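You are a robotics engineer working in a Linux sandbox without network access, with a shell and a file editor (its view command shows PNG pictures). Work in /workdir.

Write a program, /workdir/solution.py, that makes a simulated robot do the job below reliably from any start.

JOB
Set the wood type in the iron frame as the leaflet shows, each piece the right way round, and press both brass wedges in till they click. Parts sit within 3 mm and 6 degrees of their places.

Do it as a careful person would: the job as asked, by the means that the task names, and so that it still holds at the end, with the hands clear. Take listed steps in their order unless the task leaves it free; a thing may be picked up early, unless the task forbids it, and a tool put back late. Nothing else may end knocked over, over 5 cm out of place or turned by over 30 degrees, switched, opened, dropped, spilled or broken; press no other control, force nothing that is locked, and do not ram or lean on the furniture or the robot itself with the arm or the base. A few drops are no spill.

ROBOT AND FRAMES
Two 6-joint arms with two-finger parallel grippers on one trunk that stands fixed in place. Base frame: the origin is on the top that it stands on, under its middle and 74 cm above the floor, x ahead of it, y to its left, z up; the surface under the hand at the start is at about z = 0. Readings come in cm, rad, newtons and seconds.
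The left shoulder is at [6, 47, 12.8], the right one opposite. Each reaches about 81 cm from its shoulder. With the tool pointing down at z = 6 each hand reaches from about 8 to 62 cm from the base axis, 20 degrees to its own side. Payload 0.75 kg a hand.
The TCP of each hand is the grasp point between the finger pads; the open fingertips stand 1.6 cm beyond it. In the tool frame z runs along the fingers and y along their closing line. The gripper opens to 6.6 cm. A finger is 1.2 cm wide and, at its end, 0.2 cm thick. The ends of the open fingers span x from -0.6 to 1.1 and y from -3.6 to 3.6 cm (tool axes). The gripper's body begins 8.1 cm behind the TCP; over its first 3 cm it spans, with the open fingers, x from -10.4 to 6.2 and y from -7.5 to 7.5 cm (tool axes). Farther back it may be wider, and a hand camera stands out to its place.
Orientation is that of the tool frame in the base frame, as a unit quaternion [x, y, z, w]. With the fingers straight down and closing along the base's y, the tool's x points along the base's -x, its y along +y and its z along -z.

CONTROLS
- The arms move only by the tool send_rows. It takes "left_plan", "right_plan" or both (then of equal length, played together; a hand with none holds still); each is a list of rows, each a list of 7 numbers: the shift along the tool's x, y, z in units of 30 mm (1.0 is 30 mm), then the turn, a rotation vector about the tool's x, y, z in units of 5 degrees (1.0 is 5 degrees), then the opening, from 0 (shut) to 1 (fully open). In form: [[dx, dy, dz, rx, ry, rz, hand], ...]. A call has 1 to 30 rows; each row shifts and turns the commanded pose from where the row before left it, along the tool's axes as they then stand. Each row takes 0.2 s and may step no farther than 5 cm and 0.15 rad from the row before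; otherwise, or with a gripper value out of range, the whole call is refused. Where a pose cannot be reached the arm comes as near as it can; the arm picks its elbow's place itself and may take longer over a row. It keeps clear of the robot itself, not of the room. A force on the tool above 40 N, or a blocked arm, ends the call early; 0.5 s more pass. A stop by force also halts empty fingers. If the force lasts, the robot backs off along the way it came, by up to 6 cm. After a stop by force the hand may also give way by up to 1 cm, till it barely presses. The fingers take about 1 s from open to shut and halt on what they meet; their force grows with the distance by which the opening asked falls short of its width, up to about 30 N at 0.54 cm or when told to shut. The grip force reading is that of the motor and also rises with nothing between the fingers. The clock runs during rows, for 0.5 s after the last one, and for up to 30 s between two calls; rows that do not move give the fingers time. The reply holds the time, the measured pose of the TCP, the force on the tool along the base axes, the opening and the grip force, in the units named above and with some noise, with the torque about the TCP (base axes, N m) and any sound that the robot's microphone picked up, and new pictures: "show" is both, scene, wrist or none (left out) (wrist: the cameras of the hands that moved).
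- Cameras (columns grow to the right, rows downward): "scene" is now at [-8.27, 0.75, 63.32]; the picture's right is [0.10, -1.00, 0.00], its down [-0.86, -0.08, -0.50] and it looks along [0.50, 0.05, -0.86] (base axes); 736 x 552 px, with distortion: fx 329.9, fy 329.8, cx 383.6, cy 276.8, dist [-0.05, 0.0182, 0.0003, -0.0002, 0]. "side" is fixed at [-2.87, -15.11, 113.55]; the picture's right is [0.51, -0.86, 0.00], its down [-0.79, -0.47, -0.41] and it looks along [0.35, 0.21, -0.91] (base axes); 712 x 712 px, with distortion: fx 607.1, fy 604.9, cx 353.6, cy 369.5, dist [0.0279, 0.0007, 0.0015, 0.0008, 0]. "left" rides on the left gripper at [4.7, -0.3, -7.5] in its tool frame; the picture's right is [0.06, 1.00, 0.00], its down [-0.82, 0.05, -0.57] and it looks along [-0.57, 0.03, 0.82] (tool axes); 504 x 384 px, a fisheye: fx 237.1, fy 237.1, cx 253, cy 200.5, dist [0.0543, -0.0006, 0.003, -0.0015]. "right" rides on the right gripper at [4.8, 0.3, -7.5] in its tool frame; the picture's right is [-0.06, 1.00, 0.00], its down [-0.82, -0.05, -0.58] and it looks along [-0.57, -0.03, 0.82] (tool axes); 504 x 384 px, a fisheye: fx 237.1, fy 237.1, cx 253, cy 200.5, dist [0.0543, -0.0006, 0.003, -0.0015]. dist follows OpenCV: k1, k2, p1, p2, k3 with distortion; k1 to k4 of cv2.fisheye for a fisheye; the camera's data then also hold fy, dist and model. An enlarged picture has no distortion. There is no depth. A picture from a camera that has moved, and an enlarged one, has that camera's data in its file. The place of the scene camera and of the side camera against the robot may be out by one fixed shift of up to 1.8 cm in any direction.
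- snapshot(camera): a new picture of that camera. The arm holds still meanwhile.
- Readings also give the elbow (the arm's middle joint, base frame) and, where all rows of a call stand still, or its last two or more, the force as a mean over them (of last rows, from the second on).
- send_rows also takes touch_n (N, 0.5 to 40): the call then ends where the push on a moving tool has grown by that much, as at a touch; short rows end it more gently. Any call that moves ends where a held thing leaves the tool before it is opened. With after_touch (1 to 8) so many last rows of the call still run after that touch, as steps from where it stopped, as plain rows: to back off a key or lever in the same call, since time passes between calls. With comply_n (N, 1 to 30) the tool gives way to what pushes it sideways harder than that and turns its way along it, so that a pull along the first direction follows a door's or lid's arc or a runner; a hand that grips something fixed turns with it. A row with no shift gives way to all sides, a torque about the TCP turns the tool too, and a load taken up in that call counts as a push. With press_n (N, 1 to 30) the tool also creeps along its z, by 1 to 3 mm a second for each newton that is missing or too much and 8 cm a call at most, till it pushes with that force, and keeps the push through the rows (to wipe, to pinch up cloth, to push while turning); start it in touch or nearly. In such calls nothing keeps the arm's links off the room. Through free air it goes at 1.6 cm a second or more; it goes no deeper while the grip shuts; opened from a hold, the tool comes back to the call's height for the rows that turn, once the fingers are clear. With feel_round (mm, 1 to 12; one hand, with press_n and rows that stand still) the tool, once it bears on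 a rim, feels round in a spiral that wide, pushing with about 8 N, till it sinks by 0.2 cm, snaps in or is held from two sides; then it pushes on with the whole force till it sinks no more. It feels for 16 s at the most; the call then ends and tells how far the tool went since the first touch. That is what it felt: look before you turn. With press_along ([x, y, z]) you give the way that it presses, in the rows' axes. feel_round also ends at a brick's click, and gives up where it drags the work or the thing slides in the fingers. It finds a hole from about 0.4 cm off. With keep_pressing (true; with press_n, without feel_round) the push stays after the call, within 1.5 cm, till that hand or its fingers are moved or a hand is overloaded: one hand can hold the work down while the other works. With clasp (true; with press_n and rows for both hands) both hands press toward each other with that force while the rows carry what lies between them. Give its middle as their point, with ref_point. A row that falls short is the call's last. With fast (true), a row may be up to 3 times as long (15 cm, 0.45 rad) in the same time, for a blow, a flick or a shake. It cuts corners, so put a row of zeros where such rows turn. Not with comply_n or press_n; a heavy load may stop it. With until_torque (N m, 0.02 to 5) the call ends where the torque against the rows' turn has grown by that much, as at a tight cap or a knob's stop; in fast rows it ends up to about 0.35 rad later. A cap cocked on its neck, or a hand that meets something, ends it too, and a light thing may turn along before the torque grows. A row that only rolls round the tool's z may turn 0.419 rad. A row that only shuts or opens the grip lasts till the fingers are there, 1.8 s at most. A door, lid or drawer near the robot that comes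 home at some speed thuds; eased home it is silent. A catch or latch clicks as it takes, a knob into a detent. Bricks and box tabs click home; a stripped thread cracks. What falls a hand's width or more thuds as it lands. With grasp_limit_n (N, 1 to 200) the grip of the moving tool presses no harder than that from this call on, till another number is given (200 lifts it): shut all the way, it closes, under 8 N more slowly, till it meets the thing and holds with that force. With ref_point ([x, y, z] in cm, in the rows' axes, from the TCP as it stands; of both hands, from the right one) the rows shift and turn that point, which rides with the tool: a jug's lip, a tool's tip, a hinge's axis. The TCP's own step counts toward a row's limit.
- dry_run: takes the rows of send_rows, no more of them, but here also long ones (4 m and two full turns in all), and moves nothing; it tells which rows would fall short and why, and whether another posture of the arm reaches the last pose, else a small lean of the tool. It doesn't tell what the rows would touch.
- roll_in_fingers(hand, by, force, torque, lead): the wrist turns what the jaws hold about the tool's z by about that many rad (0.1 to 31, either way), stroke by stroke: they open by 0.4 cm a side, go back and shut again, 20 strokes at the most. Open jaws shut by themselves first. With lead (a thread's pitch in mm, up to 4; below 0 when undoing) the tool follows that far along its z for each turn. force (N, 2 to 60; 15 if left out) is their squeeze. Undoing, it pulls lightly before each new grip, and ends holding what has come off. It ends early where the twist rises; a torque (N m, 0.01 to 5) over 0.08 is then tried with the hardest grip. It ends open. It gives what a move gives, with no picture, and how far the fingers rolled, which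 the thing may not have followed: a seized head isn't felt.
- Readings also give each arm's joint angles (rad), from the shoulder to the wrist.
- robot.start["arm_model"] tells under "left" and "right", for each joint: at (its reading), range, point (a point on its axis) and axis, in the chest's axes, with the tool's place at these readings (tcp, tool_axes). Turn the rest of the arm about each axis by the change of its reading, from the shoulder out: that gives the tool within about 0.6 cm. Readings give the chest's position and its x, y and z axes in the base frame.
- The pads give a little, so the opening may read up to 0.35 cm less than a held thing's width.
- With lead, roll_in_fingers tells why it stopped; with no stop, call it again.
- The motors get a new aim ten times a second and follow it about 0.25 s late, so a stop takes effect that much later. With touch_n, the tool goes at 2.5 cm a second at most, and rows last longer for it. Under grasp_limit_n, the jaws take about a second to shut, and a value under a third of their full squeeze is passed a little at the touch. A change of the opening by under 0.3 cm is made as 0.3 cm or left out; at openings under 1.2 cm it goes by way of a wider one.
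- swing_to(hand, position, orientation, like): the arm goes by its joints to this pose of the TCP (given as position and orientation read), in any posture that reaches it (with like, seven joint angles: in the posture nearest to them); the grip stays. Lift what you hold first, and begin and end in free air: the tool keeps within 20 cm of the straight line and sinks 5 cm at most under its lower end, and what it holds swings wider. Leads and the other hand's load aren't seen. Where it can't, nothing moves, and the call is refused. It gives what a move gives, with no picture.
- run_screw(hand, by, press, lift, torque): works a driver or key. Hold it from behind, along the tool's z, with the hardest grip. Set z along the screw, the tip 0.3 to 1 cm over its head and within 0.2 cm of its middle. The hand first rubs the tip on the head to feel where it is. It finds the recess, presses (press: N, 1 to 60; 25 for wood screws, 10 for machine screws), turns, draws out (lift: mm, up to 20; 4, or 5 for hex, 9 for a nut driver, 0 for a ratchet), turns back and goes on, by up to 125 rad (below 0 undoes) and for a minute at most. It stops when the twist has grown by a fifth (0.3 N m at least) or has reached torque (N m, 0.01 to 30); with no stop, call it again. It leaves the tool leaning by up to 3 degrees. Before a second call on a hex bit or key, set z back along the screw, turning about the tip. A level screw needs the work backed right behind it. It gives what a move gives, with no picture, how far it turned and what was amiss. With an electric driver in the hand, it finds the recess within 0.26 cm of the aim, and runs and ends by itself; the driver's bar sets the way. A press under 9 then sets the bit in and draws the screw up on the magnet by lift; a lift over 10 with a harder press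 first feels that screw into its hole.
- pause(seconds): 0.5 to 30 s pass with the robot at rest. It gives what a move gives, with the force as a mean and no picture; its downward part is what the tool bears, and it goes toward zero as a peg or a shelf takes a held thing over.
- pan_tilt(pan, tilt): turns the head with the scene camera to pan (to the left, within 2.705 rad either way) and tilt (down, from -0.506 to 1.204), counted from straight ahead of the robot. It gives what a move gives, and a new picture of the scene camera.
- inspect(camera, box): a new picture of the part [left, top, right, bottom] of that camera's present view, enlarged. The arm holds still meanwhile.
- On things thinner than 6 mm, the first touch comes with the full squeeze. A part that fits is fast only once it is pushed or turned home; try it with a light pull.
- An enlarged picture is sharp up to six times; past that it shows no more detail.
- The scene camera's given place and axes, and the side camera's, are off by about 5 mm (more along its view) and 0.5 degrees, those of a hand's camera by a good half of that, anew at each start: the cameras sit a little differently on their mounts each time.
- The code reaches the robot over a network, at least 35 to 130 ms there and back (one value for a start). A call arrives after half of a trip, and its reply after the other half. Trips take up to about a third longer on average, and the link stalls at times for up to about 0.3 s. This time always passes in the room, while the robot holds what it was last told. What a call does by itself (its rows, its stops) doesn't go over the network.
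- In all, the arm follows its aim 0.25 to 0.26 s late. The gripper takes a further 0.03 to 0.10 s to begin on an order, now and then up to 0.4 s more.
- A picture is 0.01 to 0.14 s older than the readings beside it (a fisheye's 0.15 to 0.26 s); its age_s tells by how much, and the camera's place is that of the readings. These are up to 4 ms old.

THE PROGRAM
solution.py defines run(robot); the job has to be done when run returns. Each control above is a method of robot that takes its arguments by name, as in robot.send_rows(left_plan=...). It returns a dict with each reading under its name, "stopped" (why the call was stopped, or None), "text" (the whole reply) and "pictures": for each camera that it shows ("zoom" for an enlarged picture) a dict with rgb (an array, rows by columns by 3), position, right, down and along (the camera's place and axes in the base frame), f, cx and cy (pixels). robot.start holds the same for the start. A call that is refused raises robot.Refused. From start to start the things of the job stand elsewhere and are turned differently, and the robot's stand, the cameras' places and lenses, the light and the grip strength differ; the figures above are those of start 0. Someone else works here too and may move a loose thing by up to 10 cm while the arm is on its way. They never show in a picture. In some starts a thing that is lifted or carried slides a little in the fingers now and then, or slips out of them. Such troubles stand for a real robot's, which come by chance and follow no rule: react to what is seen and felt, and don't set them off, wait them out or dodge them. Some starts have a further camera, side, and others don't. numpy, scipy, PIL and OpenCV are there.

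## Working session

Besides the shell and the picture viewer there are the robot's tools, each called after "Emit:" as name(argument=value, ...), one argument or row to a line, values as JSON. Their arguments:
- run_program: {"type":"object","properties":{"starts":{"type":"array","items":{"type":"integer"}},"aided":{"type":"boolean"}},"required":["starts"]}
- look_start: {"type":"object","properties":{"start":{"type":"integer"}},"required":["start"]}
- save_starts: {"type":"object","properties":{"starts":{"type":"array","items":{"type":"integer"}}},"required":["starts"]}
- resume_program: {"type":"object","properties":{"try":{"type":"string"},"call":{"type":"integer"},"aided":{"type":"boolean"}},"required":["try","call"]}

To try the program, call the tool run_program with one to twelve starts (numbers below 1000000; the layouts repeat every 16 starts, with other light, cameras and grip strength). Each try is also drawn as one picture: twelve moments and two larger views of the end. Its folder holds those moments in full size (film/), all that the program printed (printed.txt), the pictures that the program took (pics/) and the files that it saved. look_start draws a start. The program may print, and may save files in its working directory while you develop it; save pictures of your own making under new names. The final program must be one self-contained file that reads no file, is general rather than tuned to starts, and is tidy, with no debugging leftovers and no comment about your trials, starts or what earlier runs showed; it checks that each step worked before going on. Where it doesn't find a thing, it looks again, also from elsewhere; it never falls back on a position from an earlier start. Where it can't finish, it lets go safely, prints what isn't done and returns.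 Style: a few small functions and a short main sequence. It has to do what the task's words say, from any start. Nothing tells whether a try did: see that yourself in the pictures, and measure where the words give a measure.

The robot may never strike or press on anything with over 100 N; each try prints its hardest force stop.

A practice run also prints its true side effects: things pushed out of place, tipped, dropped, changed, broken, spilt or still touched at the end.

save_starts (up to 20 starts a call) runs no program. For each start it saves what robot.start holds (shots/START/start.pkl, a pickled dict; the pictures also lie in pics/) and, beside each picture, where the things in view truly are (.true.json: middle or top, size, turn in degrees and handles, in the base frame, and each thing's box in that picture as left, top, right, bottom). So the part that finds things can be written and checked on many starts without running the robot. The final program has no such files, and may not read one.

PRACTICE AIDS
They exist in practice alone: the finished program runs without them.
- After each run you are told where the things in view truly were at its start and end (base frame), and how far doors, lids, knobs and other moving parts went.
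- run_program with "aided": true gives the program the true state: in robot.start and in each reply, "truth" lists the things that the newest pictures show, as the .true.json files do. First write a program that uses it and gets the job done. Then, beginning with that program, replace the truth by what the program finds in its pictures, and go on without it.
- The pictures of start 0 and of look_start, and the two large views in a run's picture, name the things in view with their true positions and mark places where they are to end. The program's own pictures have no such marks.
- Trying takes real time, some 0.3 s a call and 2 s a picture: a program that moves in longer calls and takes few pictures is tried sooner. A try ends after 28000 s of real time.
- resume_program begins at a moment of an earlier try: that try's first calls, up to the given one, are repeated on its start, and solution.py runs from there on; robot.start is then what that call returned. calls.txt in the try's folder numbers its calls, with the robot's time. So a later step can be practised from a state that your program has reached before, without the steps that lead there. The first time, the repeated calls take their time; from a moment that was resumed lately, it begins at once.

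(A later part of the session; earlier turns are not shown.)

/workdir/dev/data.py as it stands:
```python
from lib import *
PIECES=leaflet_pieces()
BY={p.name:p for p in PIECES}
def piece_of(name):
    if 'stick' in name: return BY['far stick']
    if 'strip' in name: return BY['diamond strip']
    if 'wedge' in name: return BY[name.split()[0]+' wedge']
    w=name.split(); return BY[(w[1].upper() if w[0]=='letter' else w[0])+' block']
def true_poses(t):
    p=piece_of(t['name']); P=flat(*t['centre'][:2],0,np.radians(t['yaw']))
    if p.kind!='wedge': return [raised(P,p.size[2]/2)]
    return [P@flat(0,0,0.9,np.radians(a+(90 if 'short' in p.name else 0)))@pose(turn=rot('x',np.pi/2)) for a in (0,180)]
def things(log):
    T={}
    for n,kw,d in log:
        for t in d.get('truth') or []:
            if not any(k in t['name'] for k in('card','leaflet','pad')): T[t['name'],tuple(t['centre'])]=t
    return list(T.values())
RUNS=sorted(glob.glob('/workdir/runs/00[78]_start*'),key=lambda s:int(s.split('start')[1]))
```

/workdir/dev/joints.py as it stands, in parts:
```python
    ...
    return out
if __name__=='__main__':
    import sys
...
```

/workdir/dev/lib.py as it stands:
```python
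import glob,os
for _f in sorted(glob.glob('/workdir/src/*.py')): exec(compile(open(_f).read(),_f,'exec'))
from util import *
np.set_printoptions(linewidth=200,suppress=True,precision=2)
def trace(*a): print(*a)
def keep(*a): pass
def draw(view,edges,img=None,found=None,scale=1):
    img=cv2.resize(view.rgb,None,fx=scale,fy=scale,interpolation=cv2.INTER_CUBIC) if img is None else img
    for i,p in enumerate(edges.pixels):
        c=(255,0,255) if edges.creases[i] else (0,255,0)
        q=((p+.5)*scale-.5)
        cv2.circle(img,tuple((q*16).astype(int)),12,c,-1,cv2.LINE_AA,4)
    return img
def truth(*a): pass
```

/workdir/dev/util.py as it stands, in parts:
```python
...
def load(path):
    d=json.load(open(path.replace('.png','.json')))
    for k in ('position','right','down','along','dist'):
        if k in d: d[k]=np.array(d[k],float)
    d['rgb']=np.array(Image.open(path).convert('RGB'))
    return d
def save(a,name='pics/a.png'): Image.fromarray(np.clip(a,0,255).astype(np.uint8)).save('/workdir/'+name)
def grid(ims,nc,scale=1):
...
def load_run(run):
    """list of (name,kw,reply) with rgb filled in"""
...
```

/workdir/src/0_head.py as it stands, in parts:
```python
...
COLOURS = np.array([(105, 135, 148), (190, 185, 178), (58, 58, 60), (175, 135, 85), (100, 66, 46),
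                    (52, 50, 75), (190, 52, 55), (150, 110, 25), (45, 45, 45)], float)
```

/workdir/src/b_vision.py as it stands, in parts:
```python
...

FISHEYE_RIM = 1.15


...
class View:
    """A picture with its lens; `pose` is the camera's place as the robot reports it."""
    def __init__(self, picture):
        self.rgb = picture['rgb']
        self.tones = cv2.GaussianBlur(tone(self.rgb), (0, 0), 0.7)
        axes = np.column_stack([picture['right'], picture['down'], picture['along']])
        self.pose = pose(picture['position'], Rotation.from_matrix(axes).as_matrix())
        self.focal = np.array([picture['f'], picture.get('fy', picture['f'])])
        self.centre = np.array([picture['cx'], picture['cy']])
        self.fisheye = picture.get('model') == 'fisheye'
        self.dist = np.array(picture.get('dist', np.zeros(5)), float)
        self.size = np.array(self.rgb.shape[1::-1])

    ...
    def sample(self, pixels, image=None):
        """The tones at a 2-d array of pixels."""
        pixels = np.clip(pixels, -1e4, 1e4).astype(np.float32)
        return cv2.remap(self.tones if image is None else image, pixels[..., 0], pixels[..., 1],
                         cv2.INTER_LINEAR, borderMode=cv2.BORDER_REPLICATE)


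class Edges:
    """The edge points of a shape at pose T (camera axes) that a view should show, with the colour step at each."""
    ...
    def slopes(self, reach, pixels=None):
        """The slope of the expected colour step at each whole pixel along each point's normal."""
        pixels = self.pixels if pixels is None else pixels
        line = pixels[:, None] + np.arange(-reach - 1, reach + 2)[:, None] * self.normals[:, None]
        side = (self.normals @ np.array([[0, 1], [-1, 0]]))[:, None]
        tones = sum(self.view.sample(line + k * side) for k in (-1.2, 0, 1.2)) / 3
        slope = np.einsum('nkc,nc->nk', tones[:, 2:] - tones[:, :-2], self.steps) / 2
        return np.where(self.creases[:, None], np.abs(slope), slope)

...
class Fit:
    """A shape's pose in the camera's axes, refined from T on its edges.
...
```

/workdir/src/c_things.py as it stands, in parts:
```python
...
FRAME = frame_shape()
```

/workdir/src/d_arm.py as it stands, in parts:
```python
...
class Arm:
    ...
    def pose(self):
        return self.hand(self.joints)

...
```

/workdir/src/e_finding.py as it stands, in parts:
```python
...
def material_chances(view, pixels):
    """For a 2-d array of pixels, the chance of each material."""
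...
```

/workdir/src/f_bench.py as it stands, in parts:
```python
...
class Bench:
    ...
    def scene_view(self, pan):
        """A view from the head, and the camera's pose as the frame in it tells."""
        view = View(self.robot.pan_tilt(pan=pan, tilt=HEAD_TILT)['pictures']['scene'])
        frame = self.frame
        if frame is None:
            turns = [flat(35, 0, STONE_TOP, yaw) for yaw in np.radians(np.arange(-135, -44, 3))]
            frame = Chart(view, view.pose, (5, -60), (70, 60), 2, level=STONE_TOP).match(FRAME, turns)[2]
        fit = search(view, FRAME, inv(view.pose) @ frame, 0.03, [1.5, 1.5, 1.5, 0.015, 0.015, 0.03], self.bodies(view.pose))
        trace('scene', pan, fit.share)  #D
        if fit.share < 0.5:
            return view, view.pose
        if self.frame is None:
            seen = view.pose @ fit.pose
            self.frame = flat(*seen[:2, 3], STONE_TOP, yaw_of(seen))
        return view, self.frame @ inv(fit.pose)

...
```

```bash
cd /workdir; grep -v -e match -e route runs/012_start0/trace.txt | awk '/MOVE/{f=1} f' | head -100 | cut -c1-170
```

```text
[70 162] MOVE diamond strip right final 1.57 2.85 33.00 33.00
[72 168] piece diamond strip 0.69 540 [ 25.88 -11.04   1.07] [ 0.22  0.12 -0.08]
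[74 177] settle right [ 0.07 -0.06 -0.03] [ 0.   -1.15  1.18 -4.35 -2.52 -0.2 ]
[75 177] piece diamond strip 0.68 580 [ 25.92 -11.     1.2 ] [0.04 0.04 0.13]
[76 179] settle right [ 0.05 -0.03 -0.05] [ 0.   -1.2   3.56  0.16 -5.79 -3.2 ]
[77 180] gripped diamond strip 1.08 1.25 [ 0.08  0.02 -0.02  0.21  0.1   0.03]
[81 192] held diamond strip 0.55 387 [ 0.01 -0.02 -0.21 -0.11  0.04  0.12]
[82 194] settle right [-0.06 -0.06 -0.23] [ 0.    2.94 -0.17  2.62  4.81 -3.58]
[83 195] settle right [-0.08 -0.05 -0.23] [0.   2.76 0.   0.   2.82 0.  ]
[84 196] settle right [-0.08 -0.05 -0.2 ] [0.  3.7 0.  0.  8.6 0. ]
[85 196] held diamond strip 0.61 431 [ 0.    0.   -0.01  0.04  0.02 -0.1 ]
[85 196] frame right 0.79 291 [-0.01  0.11  0.2  -0.03 -0.22 -0.16]
[86 197] settle right [-0.12 -0.04 -0.23] [ 0.   -1.    0.    0.   -2.46 -2.87]
[87 198] settle right [-0.08 -0.02 -0.12] [0.   0.   2.19 3.42 0.85 0.  ]
[88 200] touch [ 0.62 -0.45 -0.08] [-0.63 -0.37  1.14] aim [-0.6  -0.45  1.33] [1.2 0.3 3. ] 1.28
[89 200]    TRUE diamond border strip [39.6, 5.6, 4.4] -90.00 true-believed [ 1.22 -0.74  0.16]
[90 202] touch [0.72 0.66 0.85] [ 0.1  -0.86  1.48] aim [ 0.65 -0.45  1.33] [ 9.  14.4 -3.8] 1.34
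[91 202]    TRUE diamond border strip [39.1, 4.9, 4.7] -88.00 true-believed [ 1.19 -0.74  0.12]
[92 207] touch [0.05 0.1  0.66] [ 0.05 -0.95  0.54] aim [ 0.5  -0.45  0.5 ] [-6.8 -5.8  0.4] 1.25
[93 207]    TRUE diamond border strip [39.0, 5.0, 3.8] -88.00 true-believed [ 1.14 -0.75  0.16]
[94 208] touch [ 0.28 -0.16 -0.  ] [ 0.04 -0.31  0.02] aim [ 0.15 -0.45 -0.05] [-6.  -5.8  1.3] 1.24
[95 208]    TRUE diamond border strip [39.6, 5.0, 3.3] -89.00 true-believed [ 1.14 -0.8   0.18]
[96 209] touch [-0.46 -0.61  0.56] [-0.   -0.32  0.05] aim [ 0.    0.16 -0.05] [-14.3 -16.3   5. ] 1.21
[97 209]    TRUE diamond border strip [39.7, 5.0, 3.3] -88.00 true-believed [ 1.19 -0.69  0.15]
[98 209] held diamond strip 0.53 369 [ 0.02  0.01 -0.01  0.48  0.86 -0.81]
[98 209] seated [-0.01 -0.31  0.06] [-0.44  0.25  1.49]
[101 213] piece diamond strip 0.48 532 [40.42  6.21  3.13] [0.01 0.02 0.03]
[101 213] in frame diamond strip [  -0.01   -0.31    0.     -0.     -0.   -177.58]
[102 213]    TRUE diamond border strip [39.6, 5.0, 3.2] -89.00 true-believed [ 1.2 -0.8  0.1]
[102 213] MOVE far stick right final 1.13 3.70 22.00 22.00
[105 226] piece far stick 0.72 177 [ 35.03 -31.84   1.29] [-0.78 -0.05  0.62]
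[106 230] settle right [0.15 0.1  0.18] [ 0.66  0.31 -8.48  1.49  8.   -2.65]
[107 231] settle right [-0.38 -0.24 -0.12] [ 0.    0.    0.    0.   15.99  0.  ]
[108 232] settle right [0.05 0.02 0.03] [ 0.    0.   -2.44  2.25  2.02  0.  ]
[109 232] piece far stick 0.05 13 [ 35.11 -32.03   1.3 ] [ 0.08 -0.2   0.  ]
[109 232] TROUBLE the far stick is not where it was
[113 243] scene 0.00 0.82
[127 247] scene 0.60 0.73
[129 250] scene -0.60 0.75
[131 250] MOVE far stick right final 1.12 3.70 22.00 22.00
[134 258] piece far stick 0.72 180 [ 28.78 -36.87   1.34] [-0.65 -0.08  0.67]
[135 261] settle right [ 0.02 -0.07  0.1 ] [-2.46 -5.92  0.75 -1.08  1.62 -1.49]
[136 261] piece far stick 0.72 194 [ 28.71 -36.92   1.11] [-0.07 -0.05 -0.23]
[137 263] settle right [0.02 0.05 0.01] [ 0.   -0.63  1.5  -3.78 -4.78  2.39]
[138 264] gripped far stick 1.98 2.10 [ 0.04 -0.04 -0.01  0.03  0.23 -0.03]
[142 275] held far stick 0.85 161 [-0.49 -0.02  0.82 -0.02 -1.87  0.01]
[143 276] settle right [ 0.02 -0.02 -0.36] [ 0.    5.39  1.46  0.26 -3.17  0.  ]
[144 277] settle right [ 0.01  0.05 -0.27] [0.   1.18 0.   0.   0.   0.  ]
[145 278] settle right [0.12 0.26 0.44] [  0.     0.   -14.86   0.     3.83   0.  ]
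[146 279] settle right [0.04 0.13 0.16] [ 0.    0.   -7.64  0.    2.45  0.  ]
[148 280] held far stick 0.76 185 [-0.19 -0.01 -0.09 -0.02  0.92 -0.01]
[148 280] frame right 0.88 156 [-0.07 -0.13 -0.02  0.58 -0.21 -0.04]
[149 282] settle right [-0.08  0.05 -0.2 ] [ 2.27  4.25 -1.67 -2.34  0.26  6.45]
[150 284] touch [ 0.66 -0.52  0.42] [0.82 0.22 1.  ] aim [0.64 0.   1.33] [1.2 2.8 3.3] 1.03
[151 284]    TRUE spacing stick [36.7, 4.3, 3.8] -90.00 true-believed [ 1.09 -0.85  0.18]
[152 285] touch [-0.12 -1.11 -0.04] [0.06 0.33 0.95] aim [-0.61  0.    1.33] [-10.3 -20.3  -0.3] 0.94
[153 285]    TRUE spacing stick [36.8, 5.1, 3.8] -90.00 true-believed [ 1.05 -0.86  0.23]
[154 290] touch [ 0.01 -0.89  0.15] [0.03 0.48 0.08] aim [-0.5  0.   0.5] [ 8.6  9.2 -2. ] 1.10
[155 290]    TRUE spacing stick [37.0, 5.0, 2.9] -89.00 true-believed [ 1.18 -0.82  0.19]
[156 291] touch [ 0.15 -0.3  -0.37] [0.06 0.39 0.  ] aim [-0.15  0.   -0.05] [ 9.6 12.6 -0.1] 1.12
[157 291]    TRUE spacing stick [36.9, 5.0, 2.8] -90.00 true-believed [ 1.16 -0.82  0.17]
[158 292] touch [-0.17  0.19 -0.22] [ 0.03  0.1  -0.02] aim [ 0.    0.   -0.05] [ 8.4  7.9 -2.7] 1.14
[159 292]    TRUE spacing stick [36.6, 5.0, 2.8] -90.00 true-believed [ 1.18 -0.84  0.19]
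[160 292] held far stick 0.64 158 [-0.4  -0.04 -0.42 -0.09  0.13 -0.16]
[160 292] seated [-0.18  0.13  0.52] [-0.19  0.06 -0.04]
[163 296] held far stick 0.97 205 [-0.04  0.03  0.62  0.16  0.31  0.4 ]
[164 298] settle right [-0.07 -0.02 -0.36] [ 0.36  6.92 -1.57  0.72  2.48  1.86]
[165 299] settle right [-0.02 -0.04 -0.18] [0.   1.54 0.   0.   0.   0.  ]
[166 299] held far stick 0.90 208 [-0.07  0.    0.03 -0.    0.1   0.01]
[166 299] frame right 0.90 158 [-0.13 -0.03  0.03  0.38 -0.16 -0.2 ]
[167 300] settle right [-0.01 -0.06 -0.1 ] [0.   0.16 1.83 0.   0.   0.  ]
[168 302] touch [ 0.26 -0.1  -0.33] [-0.56  0.18  1.27] aim [-0.64  0.    1.33] [0.5 1.3 1.9] 1.24
[169 302]    TRUE spacing stick [36.7, 5.1, 4.1] -90.00 true-believed [ 1.67 -0.81  0.21]
[170 303] touch [0.9  1.18 1.53] [-0.25 -0.59  1.9 ] aim [0.61 0.   1.33] [ 9.3 17.5 -1.6] 1.30
[171 303]    TRUE spacing stick [35.9, 4.8, 4.8] -88.00 true-believed [ 1.67 -0.84  0.27]
[172 308] touch [0.53 0.53 1.15] [-0.3  -0.72  0.85] aim [0.5 0.  0.5] [-5.9 -3.9  0.7] 1.19
[173 308]    TRUE spacing stick [35.8, 4.9, 3.7] -88.00 true-believed [ 1.62 -0.82  0.23]
[174 309] touch [0.25 0.43 0.13] [-0.35 -0.29  0.18] aim [ 0.15  0.   -0.05] [-2.5 -1.7  1.1] 1.18
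[175 309]    TRUE spacing stick [36.2, 4.9, 3.0] -89.00 true-believed [ 1.67 -0.85  0.19]
[176 310] touch [0.31 0.28 0.45] [-0.34 -0.23  0.07] aim [ 0.    0.   -0.05] [-3.5 -2.8  1.8] 1.18
[177 310]    TRUE spacing stick [36.3, 4.9, 2.9] -89.00 true-believed [ 1.66 -0.8   0.21]
[178 310] held far stick 0.60 148 [ 0.1  -0.03 -0.52 -0.24  1.32 -0.57]
[178 310] seated [-0.05 -0.21  0.48] [ 0.31 -1.04  1.06]
[181 314] held far stick 0.92 158 [-0.14  0.02  0.34  0.01 -1.11  0.07]
[182 315] settle right [ 0.1  -0.02 -0.04] [ 0.   -0.59  2.5  -6.39 -5.18  0.  ]
[183 316] settle right [-0.03  0.05 -0.14] [ 0.    0.    0.    3.11  0.   -4.31]
[184 316] held far stick 0.80 198 [ 0.18  0.01  0.1   0.04 -1.01  0.12]
[184 316] frame right 0.93 159 [-0.08 -0.04 -0.01  0.55 -0.09 -0.05]
[185 318] settle right [0.08 0.05 0.04] [-0.16 -2.11  3.33 -1.09 -7.38  2.9 ]
[186 319] touch [-0.16 -0.32  0.07] [ 0.67 -0.09  1.06] aim [0.64 0.   1.33] [1.4 2.4 2. ] 1.04
[187 319]    TRUE spacing stick [36.4, 4.1, 3.9] -90.00 true-believed [ 1.45 -0.83  0.21]
[188 321] touch [-0.19 -0.58  0.32] [-0.31  0.12  1.24] aim [-0.61  0.    1.33] [ -9.6 -16.6   0.3] 0.96
[189 321]    TRUE spacing stick [36.6, 5.1, 4.1] -90.00 true-believed [ 1.42 -0.86  0.23]
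[190 326] touch [ 0.09 -0.11 -0.08] [-0.32  0.28  0.47] aim [-0.5  0.   0.5] [ 7.4 10.5 -2.9] 1.12
[191 326]    TRUE spacing stick [36.8, 5.0, 3.3] -90.00 true-believed [ 1.53 -0.81  0.2 ]
[192 327] touch [-0.22  0.23  0.06] [-0.21 -0.02  0.13] aim [-0.15  0.   -0.05] [ 8.2 13.3 -1.3] 1.14
[193 327]    TRUE spacing stick [36.5, 4.9, 3.0] -90.00 true-believed [ 1.52 -0.81  0.24]
[194 328] touch [0.27 0.15 0.46] [-0.19 -0.11  0.12] aim [ 0.    0.   -0.05] [ 9.3 13.8 -3.2] 1.15
[195 328]    TRUE spacing stick [36.4, 4.9, 3.0] -89.00 true-believed [ 1.51 -0.82  0.25]
[196 328] held far stick 0.64 156 [ 0.07 -0.03 -0.51 -0.06  0.83 -0.13]
```

```bash
cd /workdir/dev; cat > overlay.py <<'E'
from data import *
import sys
def overlay(run,calls,scale=2,crop=None):
    log=load_run('/workdir/runs/'+run); K=pickle.load(open('/workdir/runs/'+run+'/keep.pkl','rb')); ims=[]
    for n in calls:
        view=View(list(log[n][2]['pictures'].values())[0])
        img=cv2.resize(view.rgb,None,fx=scale,fy=scale,interpolation=cv2.INTER_CUBIC)
        for kind in ('held','piece','frame'):
            for e in K.get(kind,[]):
                if e[0]==n:
                    shape=FRAME if kind=='frame' else BY[e[1]].shape
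                    E=Edges(view,shape,e[-1])
                    for p in E.pixels[::2]:
                        cv2.circle(img,tuple((((p+.5)*scale-.5)*16).astype(int)),10,(0,255,0) if kind!='frame' else (255,255,0),-1,cv2.LINE_AA,4)
        if crop: img=img[int(crop[1]*scale):int(crop[3]*scale),int(crop[0]*scale):int(crop[2]*scale)].copy()
        cv2.putText(img,str(n),(5,20),0,0.7,(255,0,255),2); ims.append(img)
    return ims
if __name__=='__main__':
    crop=eval(sys.argv[2]); scale=float(sys.argv[3])
    ims=overlay(sys.argv[1],[int(a) for a in sys.argv[4:]],scale,crop)
    save(grid(ims,min(len(ims),max(1,1600//ims[0].shape[1]))))
E
python overlay.py 012_start0 "(200,0,320,384)" 2.5 134 136 142 160 163
```

```text
(no output)
```

View /workdir/pics/a.png

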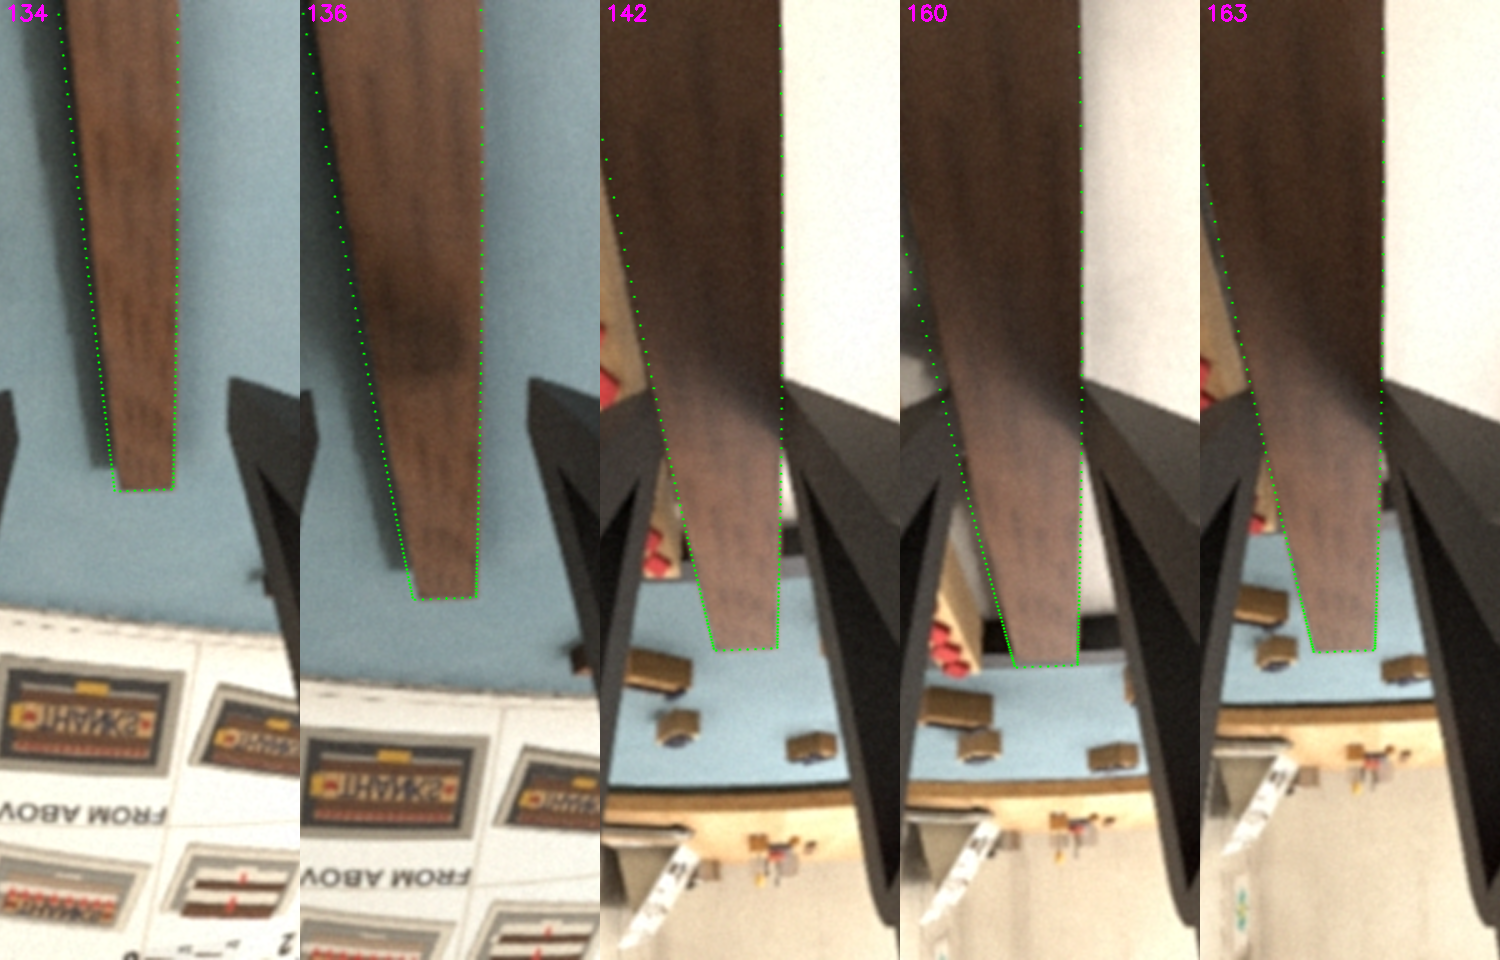

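```bash
cd /workdir; cp src/b_vision.py /tmp/b_vision_old.py; python - <<'E'
p='/workdir/src/b_vision.py'; s=open(p).read()
s=s.replace('''        tones = sum(self.view.sample(line + k * side) for k in (-1.2, 0, 1.2)) / 3
''','''        tones = np.exp(sum(self.view.sample(line + k * side) for k in (-1.2, 0, 1.2)) / 3) if LIN==1 else sum(self.view.sample(line + k * side, self.view.smooth if LIN==2 else None) for k in (-1.2, 0, 1.2)) / 3
        if LIN: tones /= tones.mean(1, keepdims=True)
''')
s=s.replace("        axes = np.column_stack([picture['right']","        self.smooth = cv2.GaussianBlur(self.rgb.astype(np.float32) + 12, (0, 0), 0.7)\n        axes = np.column_stack([picture['right']")
s=s.replace("FISHEYE_RIM = 1.15","FISHEYE_RIM = 1.15\nLIN=2")
open(p,'w').write(s)
E
cd dev; cat > t_tmp.py <<'E'
import lib
from data import *
run='012_start0'
log=load_run('/workdir/runs/'+run); K=pickle.load(open('/workdir/runs/'+run+'/keep.pkl','rb'))
ref={}
for kind in('held','piece'):
  for n,name,P in K[kind]:
    view=View(list(log[n][2]['pictures'].values())[0]); out=[]
    piece=BY[name]
    for lin in (0,2):
        lib.LIN=lin
        f=Fit(view,piece.shape,P,[1,1,1,.002,.03,.03],reaches=(4,3,2,2))
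        if kind=='held': out.append('%.2f share %.2f'%(np.linalg.norm(np.cross(f.pose[:3,3],f.pose[:3,0])),f.share))
        else: out.append('%.2f share %.2f'%(np.linalg.norm(np.cross(f.pose[:3,3],f.pose[:3,0]))-np.linalg.norm(np.cross(P[:3,3],P[:3,0])),f.share))
    print(kind,n,name,out)
E
python t_tmp.py
```

```text
held 81 diamond strip ['10.30 share 0.52', '10.29 share 0.58']
held 85 diamond strip ['10.30 share 0.57', '10.28 share 0.60']
held 98 diamond strip ['10.27 share 0.54', '10.28 share 0.56']
held 142 far stick ['7.37 share 0.73', '7.30 share 0.74']
held 148 far stick ['7.43 share 0.57', '7.38 share 0.57']
held 160 far stick ['6.79 share 0.57', '6.50 share 0.54']
held 163 far stick ['7.41 share 0.76', '7.35 share 0.76']
held 166 far stick ['7.41 share 0.71', '7.35 share 0.71']
held 178 far stick ['6.94 share 0.65', '6.85 share 0.63']
held 181 far stick ['7.50 share 0.80', '7.43 share 0.80']
held 184 far stick ['7.51 share 0.59', '7.45 share 0.60']
held 196 far stick ['7.05 share 0.61', '6.95 share 0.56']
held 200 far stick ['7.58 share 0.72', '7.50 share 0.72']
held 245 far stick ['10.15 share 0.81', '10.06 share 0.81']
held 250 far stick ['10.05 share 0.92', '9.98 share 0.92']
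held 293 far stick ['7.64 share 0.82', '7.61 share 0.81']
held 295 far stick ['7.66 share 0.68', '7.64 share 0.67']
held 309 far stick ['7.37 share 0.67', '7.34 share 0.65']
held 312 far stick ['7.33 share 0.89', '7.31 share 0.89']
held 315 far stick ['7.82 share 0.74', '7.80 share 0.71']
held 327 far stick ['7.20 share 0.60', '7.18 share 0.57']
held 350 near stick ['6.61 share 0.81', '6.58 share 0.81']
held 352 near stick ['6.29 share 0.59', '6.28 share 0.59']
held 365 near stick ['6.44 share 0.52', '6.43 share 0.50']
held 368 near stick ['6.72 share 0.81', '6.71 share 0.81']
held 370 near stick ['6.72 share 0.79', '6.71 share 0.79']
held 382 near stick ['6.54 share 0.63', '6.52 share 0.62']
held 385 near stick ['7.40 share 0.87', '7.38 share 0.87']
held 387 near stick ['7.04 share 0.63', '7.02 share 0.65']
held 399 near stick ['6.83 share 0.60', '6.82 share 0.60']
piece 72 diamond strip ['-0.08 share 0.70', '-0.03 share 0.68']
piece 75 diamond strip ['-0.00 share 0.69', '-0.01 share 0.71']
piece 101 diamond strip ['-0.06 share 0.48', '-0.00 share 0.46']
piece 105 far stick ['-0.06 share 0.82', '-0.22 share 0.79']
piece 109 far stick ['-0.00 share 0.04', '-0.00 share 0.04']
piece 134 far stick ['-0.04 share 0.87', '-0.20 share 0.80']
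piece 136 far stick ['-0.07 share 0.72', '-0.13 share 0.72']
piece 229 far stick ['-0.16 share 0.95', '-0.29 share 0.92']
piece 235 far stick ['0.04 share 0.83', '-0.07 share 0.76']
piece 281 far stick ['-0.04 share 0.96', '-0.12 share 0.97']
piece 287 far stick ['-0.05 share 1.00', '-0.08 share 1.00']
piece 330 far stick ['-0.02 share 0.79', '-0.10 share 0.76']
piece 342 near stick ['-0.17 share 0.62', '-0.26 share 0.63']
piece 345 near stick ['-1.83 share 0.80', '-1.83 share 0.80']
```

```bash
cd /workdir; cp /tmp/b_vision_old.py src/b_vision.py; grep -v -e match -e route -e settle runs/012_start0/trace.txt | awk '/^\[21[0-9] /{f=1} f' | head -75 | cut -c1-150
```

```text
[211 361] scene 0.00 0.80
[224 365] scene 0.60 0.73
[225 368] scene -0.60 0.76
[227 368] MOVE far stick right final 1.12 3.70 22.00 22.00
[229 375] piece far stick 0.96 297 [ 35.49 -21.24   1.57] [-0.83  0.22  0.9 ]
[235 381] piece far stick 0.83 242 [ 35.43 -21.24   1.35] [-0.06 -0.   -0.23]
[241 388] gripped far stick 1.98 2.10 [ 0.44 -0.2  -0.78  1.98  1.07  1.42]
[245 402] held far stick 0.96 245 [-1.21 -0.01  0.38 -0.12  0.8   0.29]
[246 404] TROUBLE the right hand met something on its way down
[250 411] held far stick 1.00 260 [-0.25 -0.01 -0.13 -0.04  1.19  0.11]
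[262 443] scene 0.00 0.80
[275 447] scene 0.60 0.73
[276 450] scene -0.60 0.75
[278 450] MOVE far stick left final 0.63 3.70 11.00 11.00
[281 460] piece far stick 0.96 252 [18.65 -7.23  0.77] [0.06 0.15 0.09]
[287 467] piece far stick 1.00 269 [18.73 -7.32  0.71] [ 0.08 -0.09 -0.06]
[289 470] gripped far stick 1.98 2.10 [-0.01  0.09 -0.02  0.31  0.35 -0.59]
[293 481] held far stick 0.99 175 [-0.42  0.02 -0.07 -0.06  1.4  -0.39]
[295 483] held far stick 0.83 189 [ 0.13 -0.02  0.14 -0.04 -1.1  -0.12]
[295 483] frame left 0.81 125 [ 0.03  0.   -0.01  0.5   0.15  0.09]
[299 488] touch [ 0.49 -0.15 -0.19] [-0.51  0.05  1.3 ] aim [-0.64  0.    1.33] [ 1.8 -2.8  2.4] 1.28
[300 488]    TRUE spacing stick [36.6, 5.8, 4.1] -90.00 true-believed [ 0.92 -0.79  0.18]
[301 490] touch [-0.26  0.07 -0.06] [0.38 0.14 1.32] aim [0.61 0.   1.33] [-7.6 14.  -0.4] 1.22
[302 490]    TRUE spacing stick [36.7, 4.9, 4.2] -90.00 true-believed [ 0.93 -0.78  0.25]
[303 494] touch [ 0.33 -0.1   0.29] [0.37 0.28 0.47] aim [0.5 0.  0.5] [  8.5 -10.1  -1.7] 1.34
[304 494]    TRUE spacing stick [36.9, 5.0, 3.3] -90.00 true-believed [ 0.84 -0.72  0.2 ]
[305 495] touch [ 0.46 -0.33 -0.01] [0.28 0.17 0.07] aim [ 0.15  0.   -0.05] [  8.6 -10.1  -1.8] 1.35
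[306 495]    TRUE spacing stick [36.8, 5.0, 2.9] -90.00 true-believed [ 0.93 -0.71  0.21]
[307 496] touch [ 0.63 -0.4  -0.8 ] [ 0.28 -0.09  0.09] aim [ 0.    0.   -0.05] [ 6.6 -9.6 -3.8] 1.37
[308 496]    TRUE spacing stick [36.5, 5.0, 2.9] -91.00 true-believed [ 0.93 -0.75  0.18]
[309 496] held far stick 0.70 169 [-0.94  0.04 -0.16  0.09  0.42  0.45]
[309 496] seated [ 1.17 -0.08  0.44] [ 0.63  0.02 -1.25]
[312 501] held far stick 0.99 185 [ 0.57 -0.02  0.11 -0.01  0.39  0.02]
[315 503] held far stick 0.76 174 [ 0.13  0.   -0.09  0.01  0.03  0.02]
[315 503] frame left 0.79 113 [ 0.03 -0.05  0.01  0.31  0.18  0.09]
[317 506] touch [-0.55 -0.49  0.3 ] [ 0.74 -0.03  1.4 ] aim [0.64 0.   1.33] [ 0.8 -1.2  3.8] 1.43
[318 506]    TRUE spacing stick [36.5, 4.8, 4.0] -90.00 true-believed [ 0.67 -0.8  -0.02]
[319 508] touch [ 0.72 -1.23 -1.29] [ 0.44 -0.43  1.7 ] aim [-0.61  0.    1.33] [  7.2 -13.5  -2.7] 1.47
[320 508]    TRUE spacing stick [36.1, 5.1, 4.3] -91.00 true-believed [ 0.68 -0.8  -0.02]
[321 512] touch [ 0.59 -0.93 -1.18] [ 0.5  -0.58  0.71] aim [-0.5  0.   0.5] [-4.7  1.1 -0.9] 1.40
[322 512]    TRUE spacing stick [36.0, 5.0, 3.4] -91.00 true-believed [ 0.72 -0.76  0.06]
[323 513] touch [ 0.16 -0.62 -0.25] [ 0.5  -0.36  0.09] aim [-0.15  0.   -0.05] [-7.1  5.5  1.6] 1.39
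[324 513]    TRUE spacing stick [36.2, 5.0, 2.7] -90.00 true-believed [ 0.72 -0.78 -0.02]
[325 514] touch [ 0.16 -0.62 -0.25] [ 0.5  -0.33  0.06] aim [ 0.    0.   -0.05] [-5.3  3.4  1.3] 1.39
[326 514]    TRUE spacing stick [36.2, 5.0, 2.7] -90.00 true-believed [ 0.72 -0.81  0.01]
[327 514] held far stick 0.67 152 [ 0.3   0.01 -0.22  0.05  1.55  0.2 ]
[327 514] seated [ 0.16 -0.31  0.2 ] [ 0.16  0.93 -0.46]
[330 517] piece far stick 0.74 190 [37.48  7.08  3.28] [0.45 1.04 0.66]
[330 517] in frame far stick [  -0.88   -1.57    0.66   -0.      0.   -179.05]
[331 517]    TRUE spacing stick [36.5, 5.0, 2.7] -90.00 true-believed [ 2.09 -0.96 -0.58]
[333 520] frame left 0.83 135 [ 0.05 -0.05 -0.04  0.59  0.05 -0.  ]
[336 528] pushed [0.22 1.65 0.82] [0.  1.9 0.7] [-8.8 10.1  0.9]
[339 531]    TRUE diamond border strip [40.0, 5.0, 3.2] -90.00 true-believed [ 1.18 -0.71  0.1 ]
[340 531]    TRUE spacing stick [38.3, 5.0, 2.7] -90.00 true-believed [ 1.2  -0.74  0.08]
[340 531] MOVE near stick left final 0.01 3.70 0.00 0.00
[342 535] piece near stick 0.61 179 [18.86  8.63  0.73] [-0.62 -0.52  0.05]
[345 540] piece near stick 0.62 166 [18.98  8.72  0.87] [0.12 0.09 0.14]
[347 542] gripped near stick 1.98 2.10 [ 0.05  0.03  0.03  0.39 -0.22 -0.57]
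[350 549] held near stick 0.86 191 [-0.46  0.   -1.35 -0.    7.39  0.03]
[352 553] held near stick 0.80 175 [ 0.16 -0.01 -0.11 -0.02  0.07 -0.03]
[352 553] frame left 0.94 114 [ 0.03  0.04 -0.01  0.54 -0.29  0.19]
[355 556] touch [-0.46 -0.05  0.4 ] [-0.69  0.38  1.35] aim [-0.64  0.45  1.33] [ 1.7 -1.   2.1] 1.40
[356 556]    TRUE spacing stick [31.5, 5.8, 4.0] -90.00 true-believed [ 1.15 -0.77  0.02]
[357 558] touch [ 0.08  0.51 -0.26] [0.2  0.61 1.23] aim [0.61 0.45 1.33] [-6.8 12.9  0.7] 1.35
[358 558]    TRUE spacing stick [31.7, 4.9, 3.9] -90.00 true-believed [ 1.16 -0.79  0.04]
[359 562] touch [ 0.17 -0.25  0.21] [0.2  0.74 1.05] aim [0.5  0.45 0.5 ] [ 4.6 -4.   3.2] 1.45
[360 562]    TRUE spacing stick [31.9, 5.0, 3.7] -90.00 true-believed [ 1.06 -0.72  0.03]
[361 563] touch [ 0.58 -0.97  0.4 ] [0.36 0.8  1.05] aim [ 0.15  0.45 -0.05] [ 0.7  1.9 18.1] 1.46
[362 563]    TRUE spacing stick [31.9, 4.8, 3.7] -90.00 true-believed [ 1.1  -0.78  0.02]
[363 564] touch [ 1.   -1.68  0.44] [0.11 0.55 1.05] aim [ 0.   -0.16 -0.05] [ 7.6 -9.3  3.3] 1.49
[364 564]    TRUE spacing stick [31.7, 5.0, 3.7] -90.00 true-believed [ 1.15 -0.74  0.03]
[365 564] held near stick 0.74 160 [-0.08 -0.04 -0.14 -0.02 -0.74  0.05]
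[365 564] seated [0.14 0.51 1.2 ] [ 1.03 -2.41  0.39]
[368 568] held near stick 0.91 192 [-0.22  0.05  0.24  0.04 -0.72  0.15]
[370 571] held near stick 0.92 204 [-0.   -0.   -0.02 -0.01  0.08 -0.01]
```

```bash
cd /workdir/dev; python overlay.py 012_start0 None 1 342 345 350 352 365 368; python - <<'E'
import pickle,numpy as np
log=pickle.load(open('/workdir/runs/012_start0/log.pkl','rb'))
for n in (262,275,342,345,350):
    print(n,[(t['name'],t['centre'],t['yaw']) for t in log[n][2].get('truth',[]) if 'stick' in t['name'] or 'heart' in t['name']])
E
```

```text
262 [('heart type block', [18.1, 14.9, 1.2], -5.0), ('spacing stick', [18.2, 7.2, 2.1], -90.0), ('spacing stick', [18.0, -8.6, 0.7], -43.0)]
275 [('heart type block', [18.1, 14.9, 1.2], -5.0), ('spacing stick', [18.2, 7.2, 2.1], -90.0), ('spacing stick', [18.0, -8.6, 0.7], -43.0)]
342 [('heart type block', [18.1, 14.9, 1.2], -5.0), ('spacing stick', [18.2, 7.2, 2.1], -90.0), ('spacing stick', [38.3, 5.0, 2.7], -90.0)]
345 [('heart type block', [18.1, 14.9, 1.2], -5.0), ('spacing stick', [18.2, 7.2, 2.1], -90.0), ('spacing stick', [38.3, 5.0, 2.7], -90.0)]
350 [('heart type block', [18.1, 14.9, 1.2], -5.0), ('spacing stick', [31.6, 5.4, 9.1], -90.0), ('spacing stick', [38.3, 5.0, 2.7], -90.0)]
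```

View /workdir/pics/a.png

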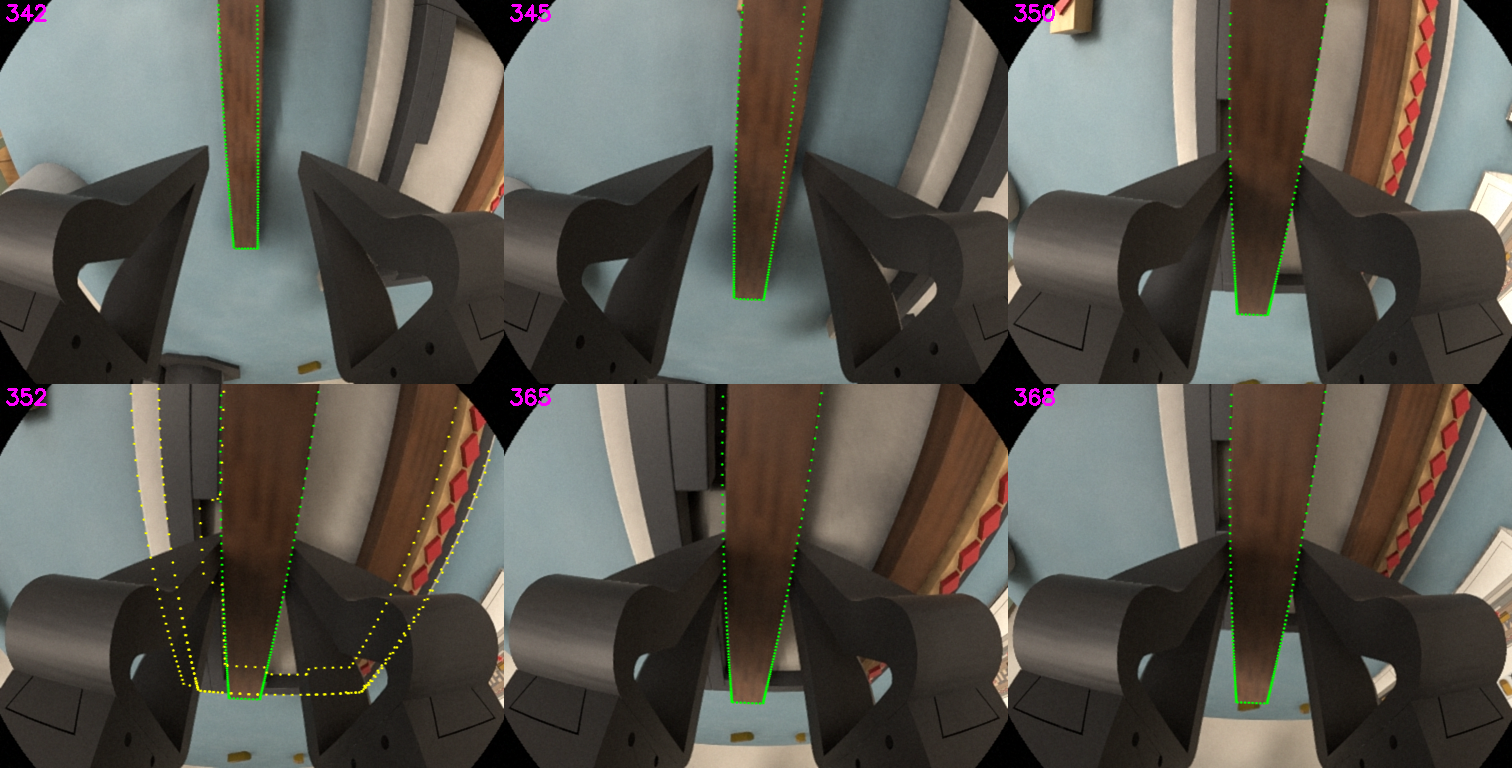

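```bash
cd /workdir; awk '/^\[11[0-9] /{f=1} /^\[134 /{f=0} /^\[196 /{f=1} /^\[212 /{f=0} f' runs/012_start0/trace.txt | cut -c1-140 | sed 's/np.float64//g'; python - <<'E'
import pickle,numpy as np
log=pickle.load(open('/workdir/runs/012_start0/log.pkl','rb'))
for n in range(196,214):
    d=log[n][2]
    print(n,log[n][0],d.get('right_position'),d.get('right_width'),[(t['centre'],t['yaw']) for t in d.get('truth',[]) if 'stick' in t['name'] or 'heart' in t['name']])
E
```

```text
[110 234] route right 0 34
[113 243] scene 0.00 0.82
[114 243] match []
[114 243] match [('short wedge', 13.0, (0.94)), ('long wedge', 8.5, (0.46))]
[115 243] match []
[115 243] match [('long wedge', 15.4, (0.88)), ('star block', 0.0, 0.0)]
[116 243] match []
[116 243] match [('star block', 14.0, (0.9)), ('heart block', 12.3, (0.87))]
[117 243] match []
[117 243] match [('H block', 14.1, (0.76)), ('N block', 12.8, (0.67))]
[118 243] match []
[118 243] match [('heart block', 6.5, (0.45)), ('T block', 1.1, (0.07))]
[119 243] match [('far stick', 62.8, (0.92)), ('near stick', 62.8, (0.92))]
[120 243] match []
[120 243] match [('K block', 12.9, (0.81)), ('N block', 9.5, (0.61))]
[121 243] match [('near stick', 51.5, (0.91))]
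[122 243] match []
[122 243] match [('T block', 15.9, (0.8)), ('S block', 11.4, (0.59))]
[123 243] match []
[123 243] match [('A block', 16.6, (0.72)), ('N block', 12.1, (0.56))]
[123 243] match []
[123 243] match [('S block', 0.0, 0.0), ('N block', 0.0, 0.0)]
[124 243] match []
[124 243] match [('N block', 14.4, (0.78)), ('S block', 8.3, (0.51))]
[125 243] match []
[125 243] match [('S block', 13.4, (0.75)), ('heart block', 6.9, (0.4))]
[126 243] match []
[126 243] match [('heart block', 0.0, 0.0)]
[127 247] scene 0.60 0.73
[128 247] match []
[128 247] match [('heart block', 6.4, (0.45))]
[129 250] scene -0.60 0.75
[130 250] match []
[130 250] match [('heart block', 7.1, (0.48))]
[131 250] match []
[131 250] match [('heart block', 0.0, 0.0)]
[131 250] match []
[131 250] match [('heart block', 6.5, (0.45))]
[131 250] match []
[131 250] match [('heart block', 0.0, 0.0)]
[131 250] match []
[131 250] match [('heart block', 6.4, (0.45))]
[131 250] match []
[131 250] match [('heart block', 7.1, (0.48))]
[131 250] match []
[131 250] match [('heart block', 0.0, 0.0)]
[131 250] MOVE far stick right final 1.12 3.70 22.00 22.00
[131 250] route right 0 31
[196 328] held far stick 0.64 156 [ 0.07 -0.03 -0.51 -0.06  0.83 -0.13]
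[196 328] seated [ 0.07 -0.09  0.55] [ 0.26 -0.68  0.6 ]
[197 330] TROUBLE the far stick does not go into the frame
[198 331] route right 0 19
[200 336] held far stick 0.98 186 [ 0.14  0.03  0.38  0.04 -1.77  0.1 ]
[201 339] settle right [-0.02  0.06  0.34] [ 0.   -7.23  1.72  0.   -1.72 -2.86]
[202 340] settle right [-0.02  0.05  0.33] [ 0.   -7.31  0.    3.57  0.    0.  ]
[203 341] settle right [-0.    0.09  0.33] [ 0.   -5.99  0.    2.61  0.   -6.69]
[204 342] settle right [-0.    0.11  0.32] [ 0.   -6.75  0.    0.    0.   -8.19]
[208 349] route right 0 50
[211 361] scene 0.00 0.80
196 snapshot None None [([18.0, 14.2, 1.2], -5.0), ([36.4, 4.9, 3.0], -89.0), ([35.8, -22.5, 0.7], -2.0)]
197 send_rows [36.45, 3.74, 8.77] 1.98 [([18.0, 14.2, 1.2], -5.0), ([36.6, 4.8, 7.0], -90.0), ([35.8, -22.5, 0.7], -2.0)]
198 send_rows [36.48, 3.75, 8.87] 1.98 [([18.0, 14.2, 1.2], -5.0), ([36.6, 4.8, 7.0], -90.0), ([35.8, -22.5, 0.7], -2.0)]
199 send_rows [17.84, 5.51, 8.43] 1.98 [([18.0, 14.2, 1.2], -5.0), ([18.1, 6.6, 6.8], -89.0), ([35.8, -22.5, 0.7], -2.0)]
200 snapshot None None [([18.0, 14.2, 1.2], -5.0), ([18.1, 6.6, 6.8], -89.0), ([35.8, -22.5, 0.7], -2.0)]
201 send_rows [17.93, 5.63, 3.62] 1.98 [([18.0, 14.4, 1.2], -4.0), ([18.1, 6.8, 2.1], -90.0), ([35.8, -22.5, 0.7], -2.0)]
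202 send_rows [17.93, 5.62, 3.61] 1.98 [([18.0, 14.4, 1.2], -4.0), ([18.1, 6.8, 2.1], -90.0), ([35.8, -22.5, 0.7], -2.0)]
203 send_rows [17.95, 5.66, 3.61] 1.98 [([18.0, 14.5, 1.2], -4.0), ([18.1, 6.8, 2.1], -90.0), ([35.8, -22.5, 0.7], -2.0)]
204 send_rows [17.95, 5.67, 3.6] 1.98 [([18.0, 14.5, 1.2], -4.0), ([18.1, 6.8, 2.1], -90.0), ([35.8, -22.5, 0.7], -2.0)]
205 send_rows [17.93, 5.67, 3.6] 1.98 [([18.0, 14.5, 1.2], -4.0), ([18.1, 6.8, 2.1], -90.0), ([35.8, -22.5, 0.7], -2.0)]
206 send_rows [18.01, 5.98, 3.6] 1.98 [([18.1, 14.8, 1.2], -5.0), ([18.2, 7.2, 2.1], -90.0), ([35.8, -22.5, 0.7], -2.0)]
207 send_rows [17.98, 6.04, 3.59] 3.19 [([18.1, 14.9, 1.2], -5.0), ([18.2, 7.2, 2.1], -90.0), ([35.8, -22.5, 0.7], -2.0)]
208 send_rows [17.91, 5.62, 8.67] 3.19 [([18.1, 14.9, 1.2], -5.0), ([18.2, 7.2, 2.1], -90.0), ([35.8, -22.5, 0.7], -2.0)]
209 send_rows [22.82, -28.6, 23.52] 3.19 [([18.1, 14.9, 1.2], -5.0), ([18.2, 7.2, 2.1], -90.0), ([35.8, -22.5, 0.7], -2.0)]
210 send_rows [25.65, -46.65, 30.99] 3.19 [([18.1, 14.9, 1.2], -5.0), ([18.2, 7.2, 2.1], -90.0), ([35.8, -22.5, 0.7], -2.0)]
211 pan_tilt [25.66, -46.65, 31.01] 3.19 [([18.1, 14.9, 1.2], -5.0), ([18.2, 7.2, 2.1], -90.0), ([35.8, -22.5, 0.7], -2.0)]
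212 inspect None None [([18.1, 14.9, 1.2], -5.0), ([18.2, 7.2, 2.1], -90.0), ([35.8, -22.5, 0.7], -2.0)]
213 inspect None None [([18.1, 14.9, 1.2], -5.0), ([18.2, 7.2, 2.1], -90.0), ([35.8, -22.5, 0.7], -2.0)]
```

```bash
cd /workdir/dev; python - <<'E'
from data import *
log=load_run('/workdir/runs/012_start0')
ims=[]
for n in (113,116,118,128,130):
    p=list(log[n][2]['pictures'].values())[0]; ims.append(cv2.resize(p['rgb'],(490,368),interpolation=cv2.INTER_AREA))
v=View(list(log[118][2]['pictures'].values())[0])
px=np.stack(np.meshgrid(np.arange(v.size[0]),np.arange(v.size[1])),-1)
ch=material_chances(v,px); ims.append(cv2.resize(COLOURS[ch.argmax(-1)],(490,368),interpolation=cv2.INTER_NEAREST))
save(grid(ims,3))
E
```

```text
(no output)
```

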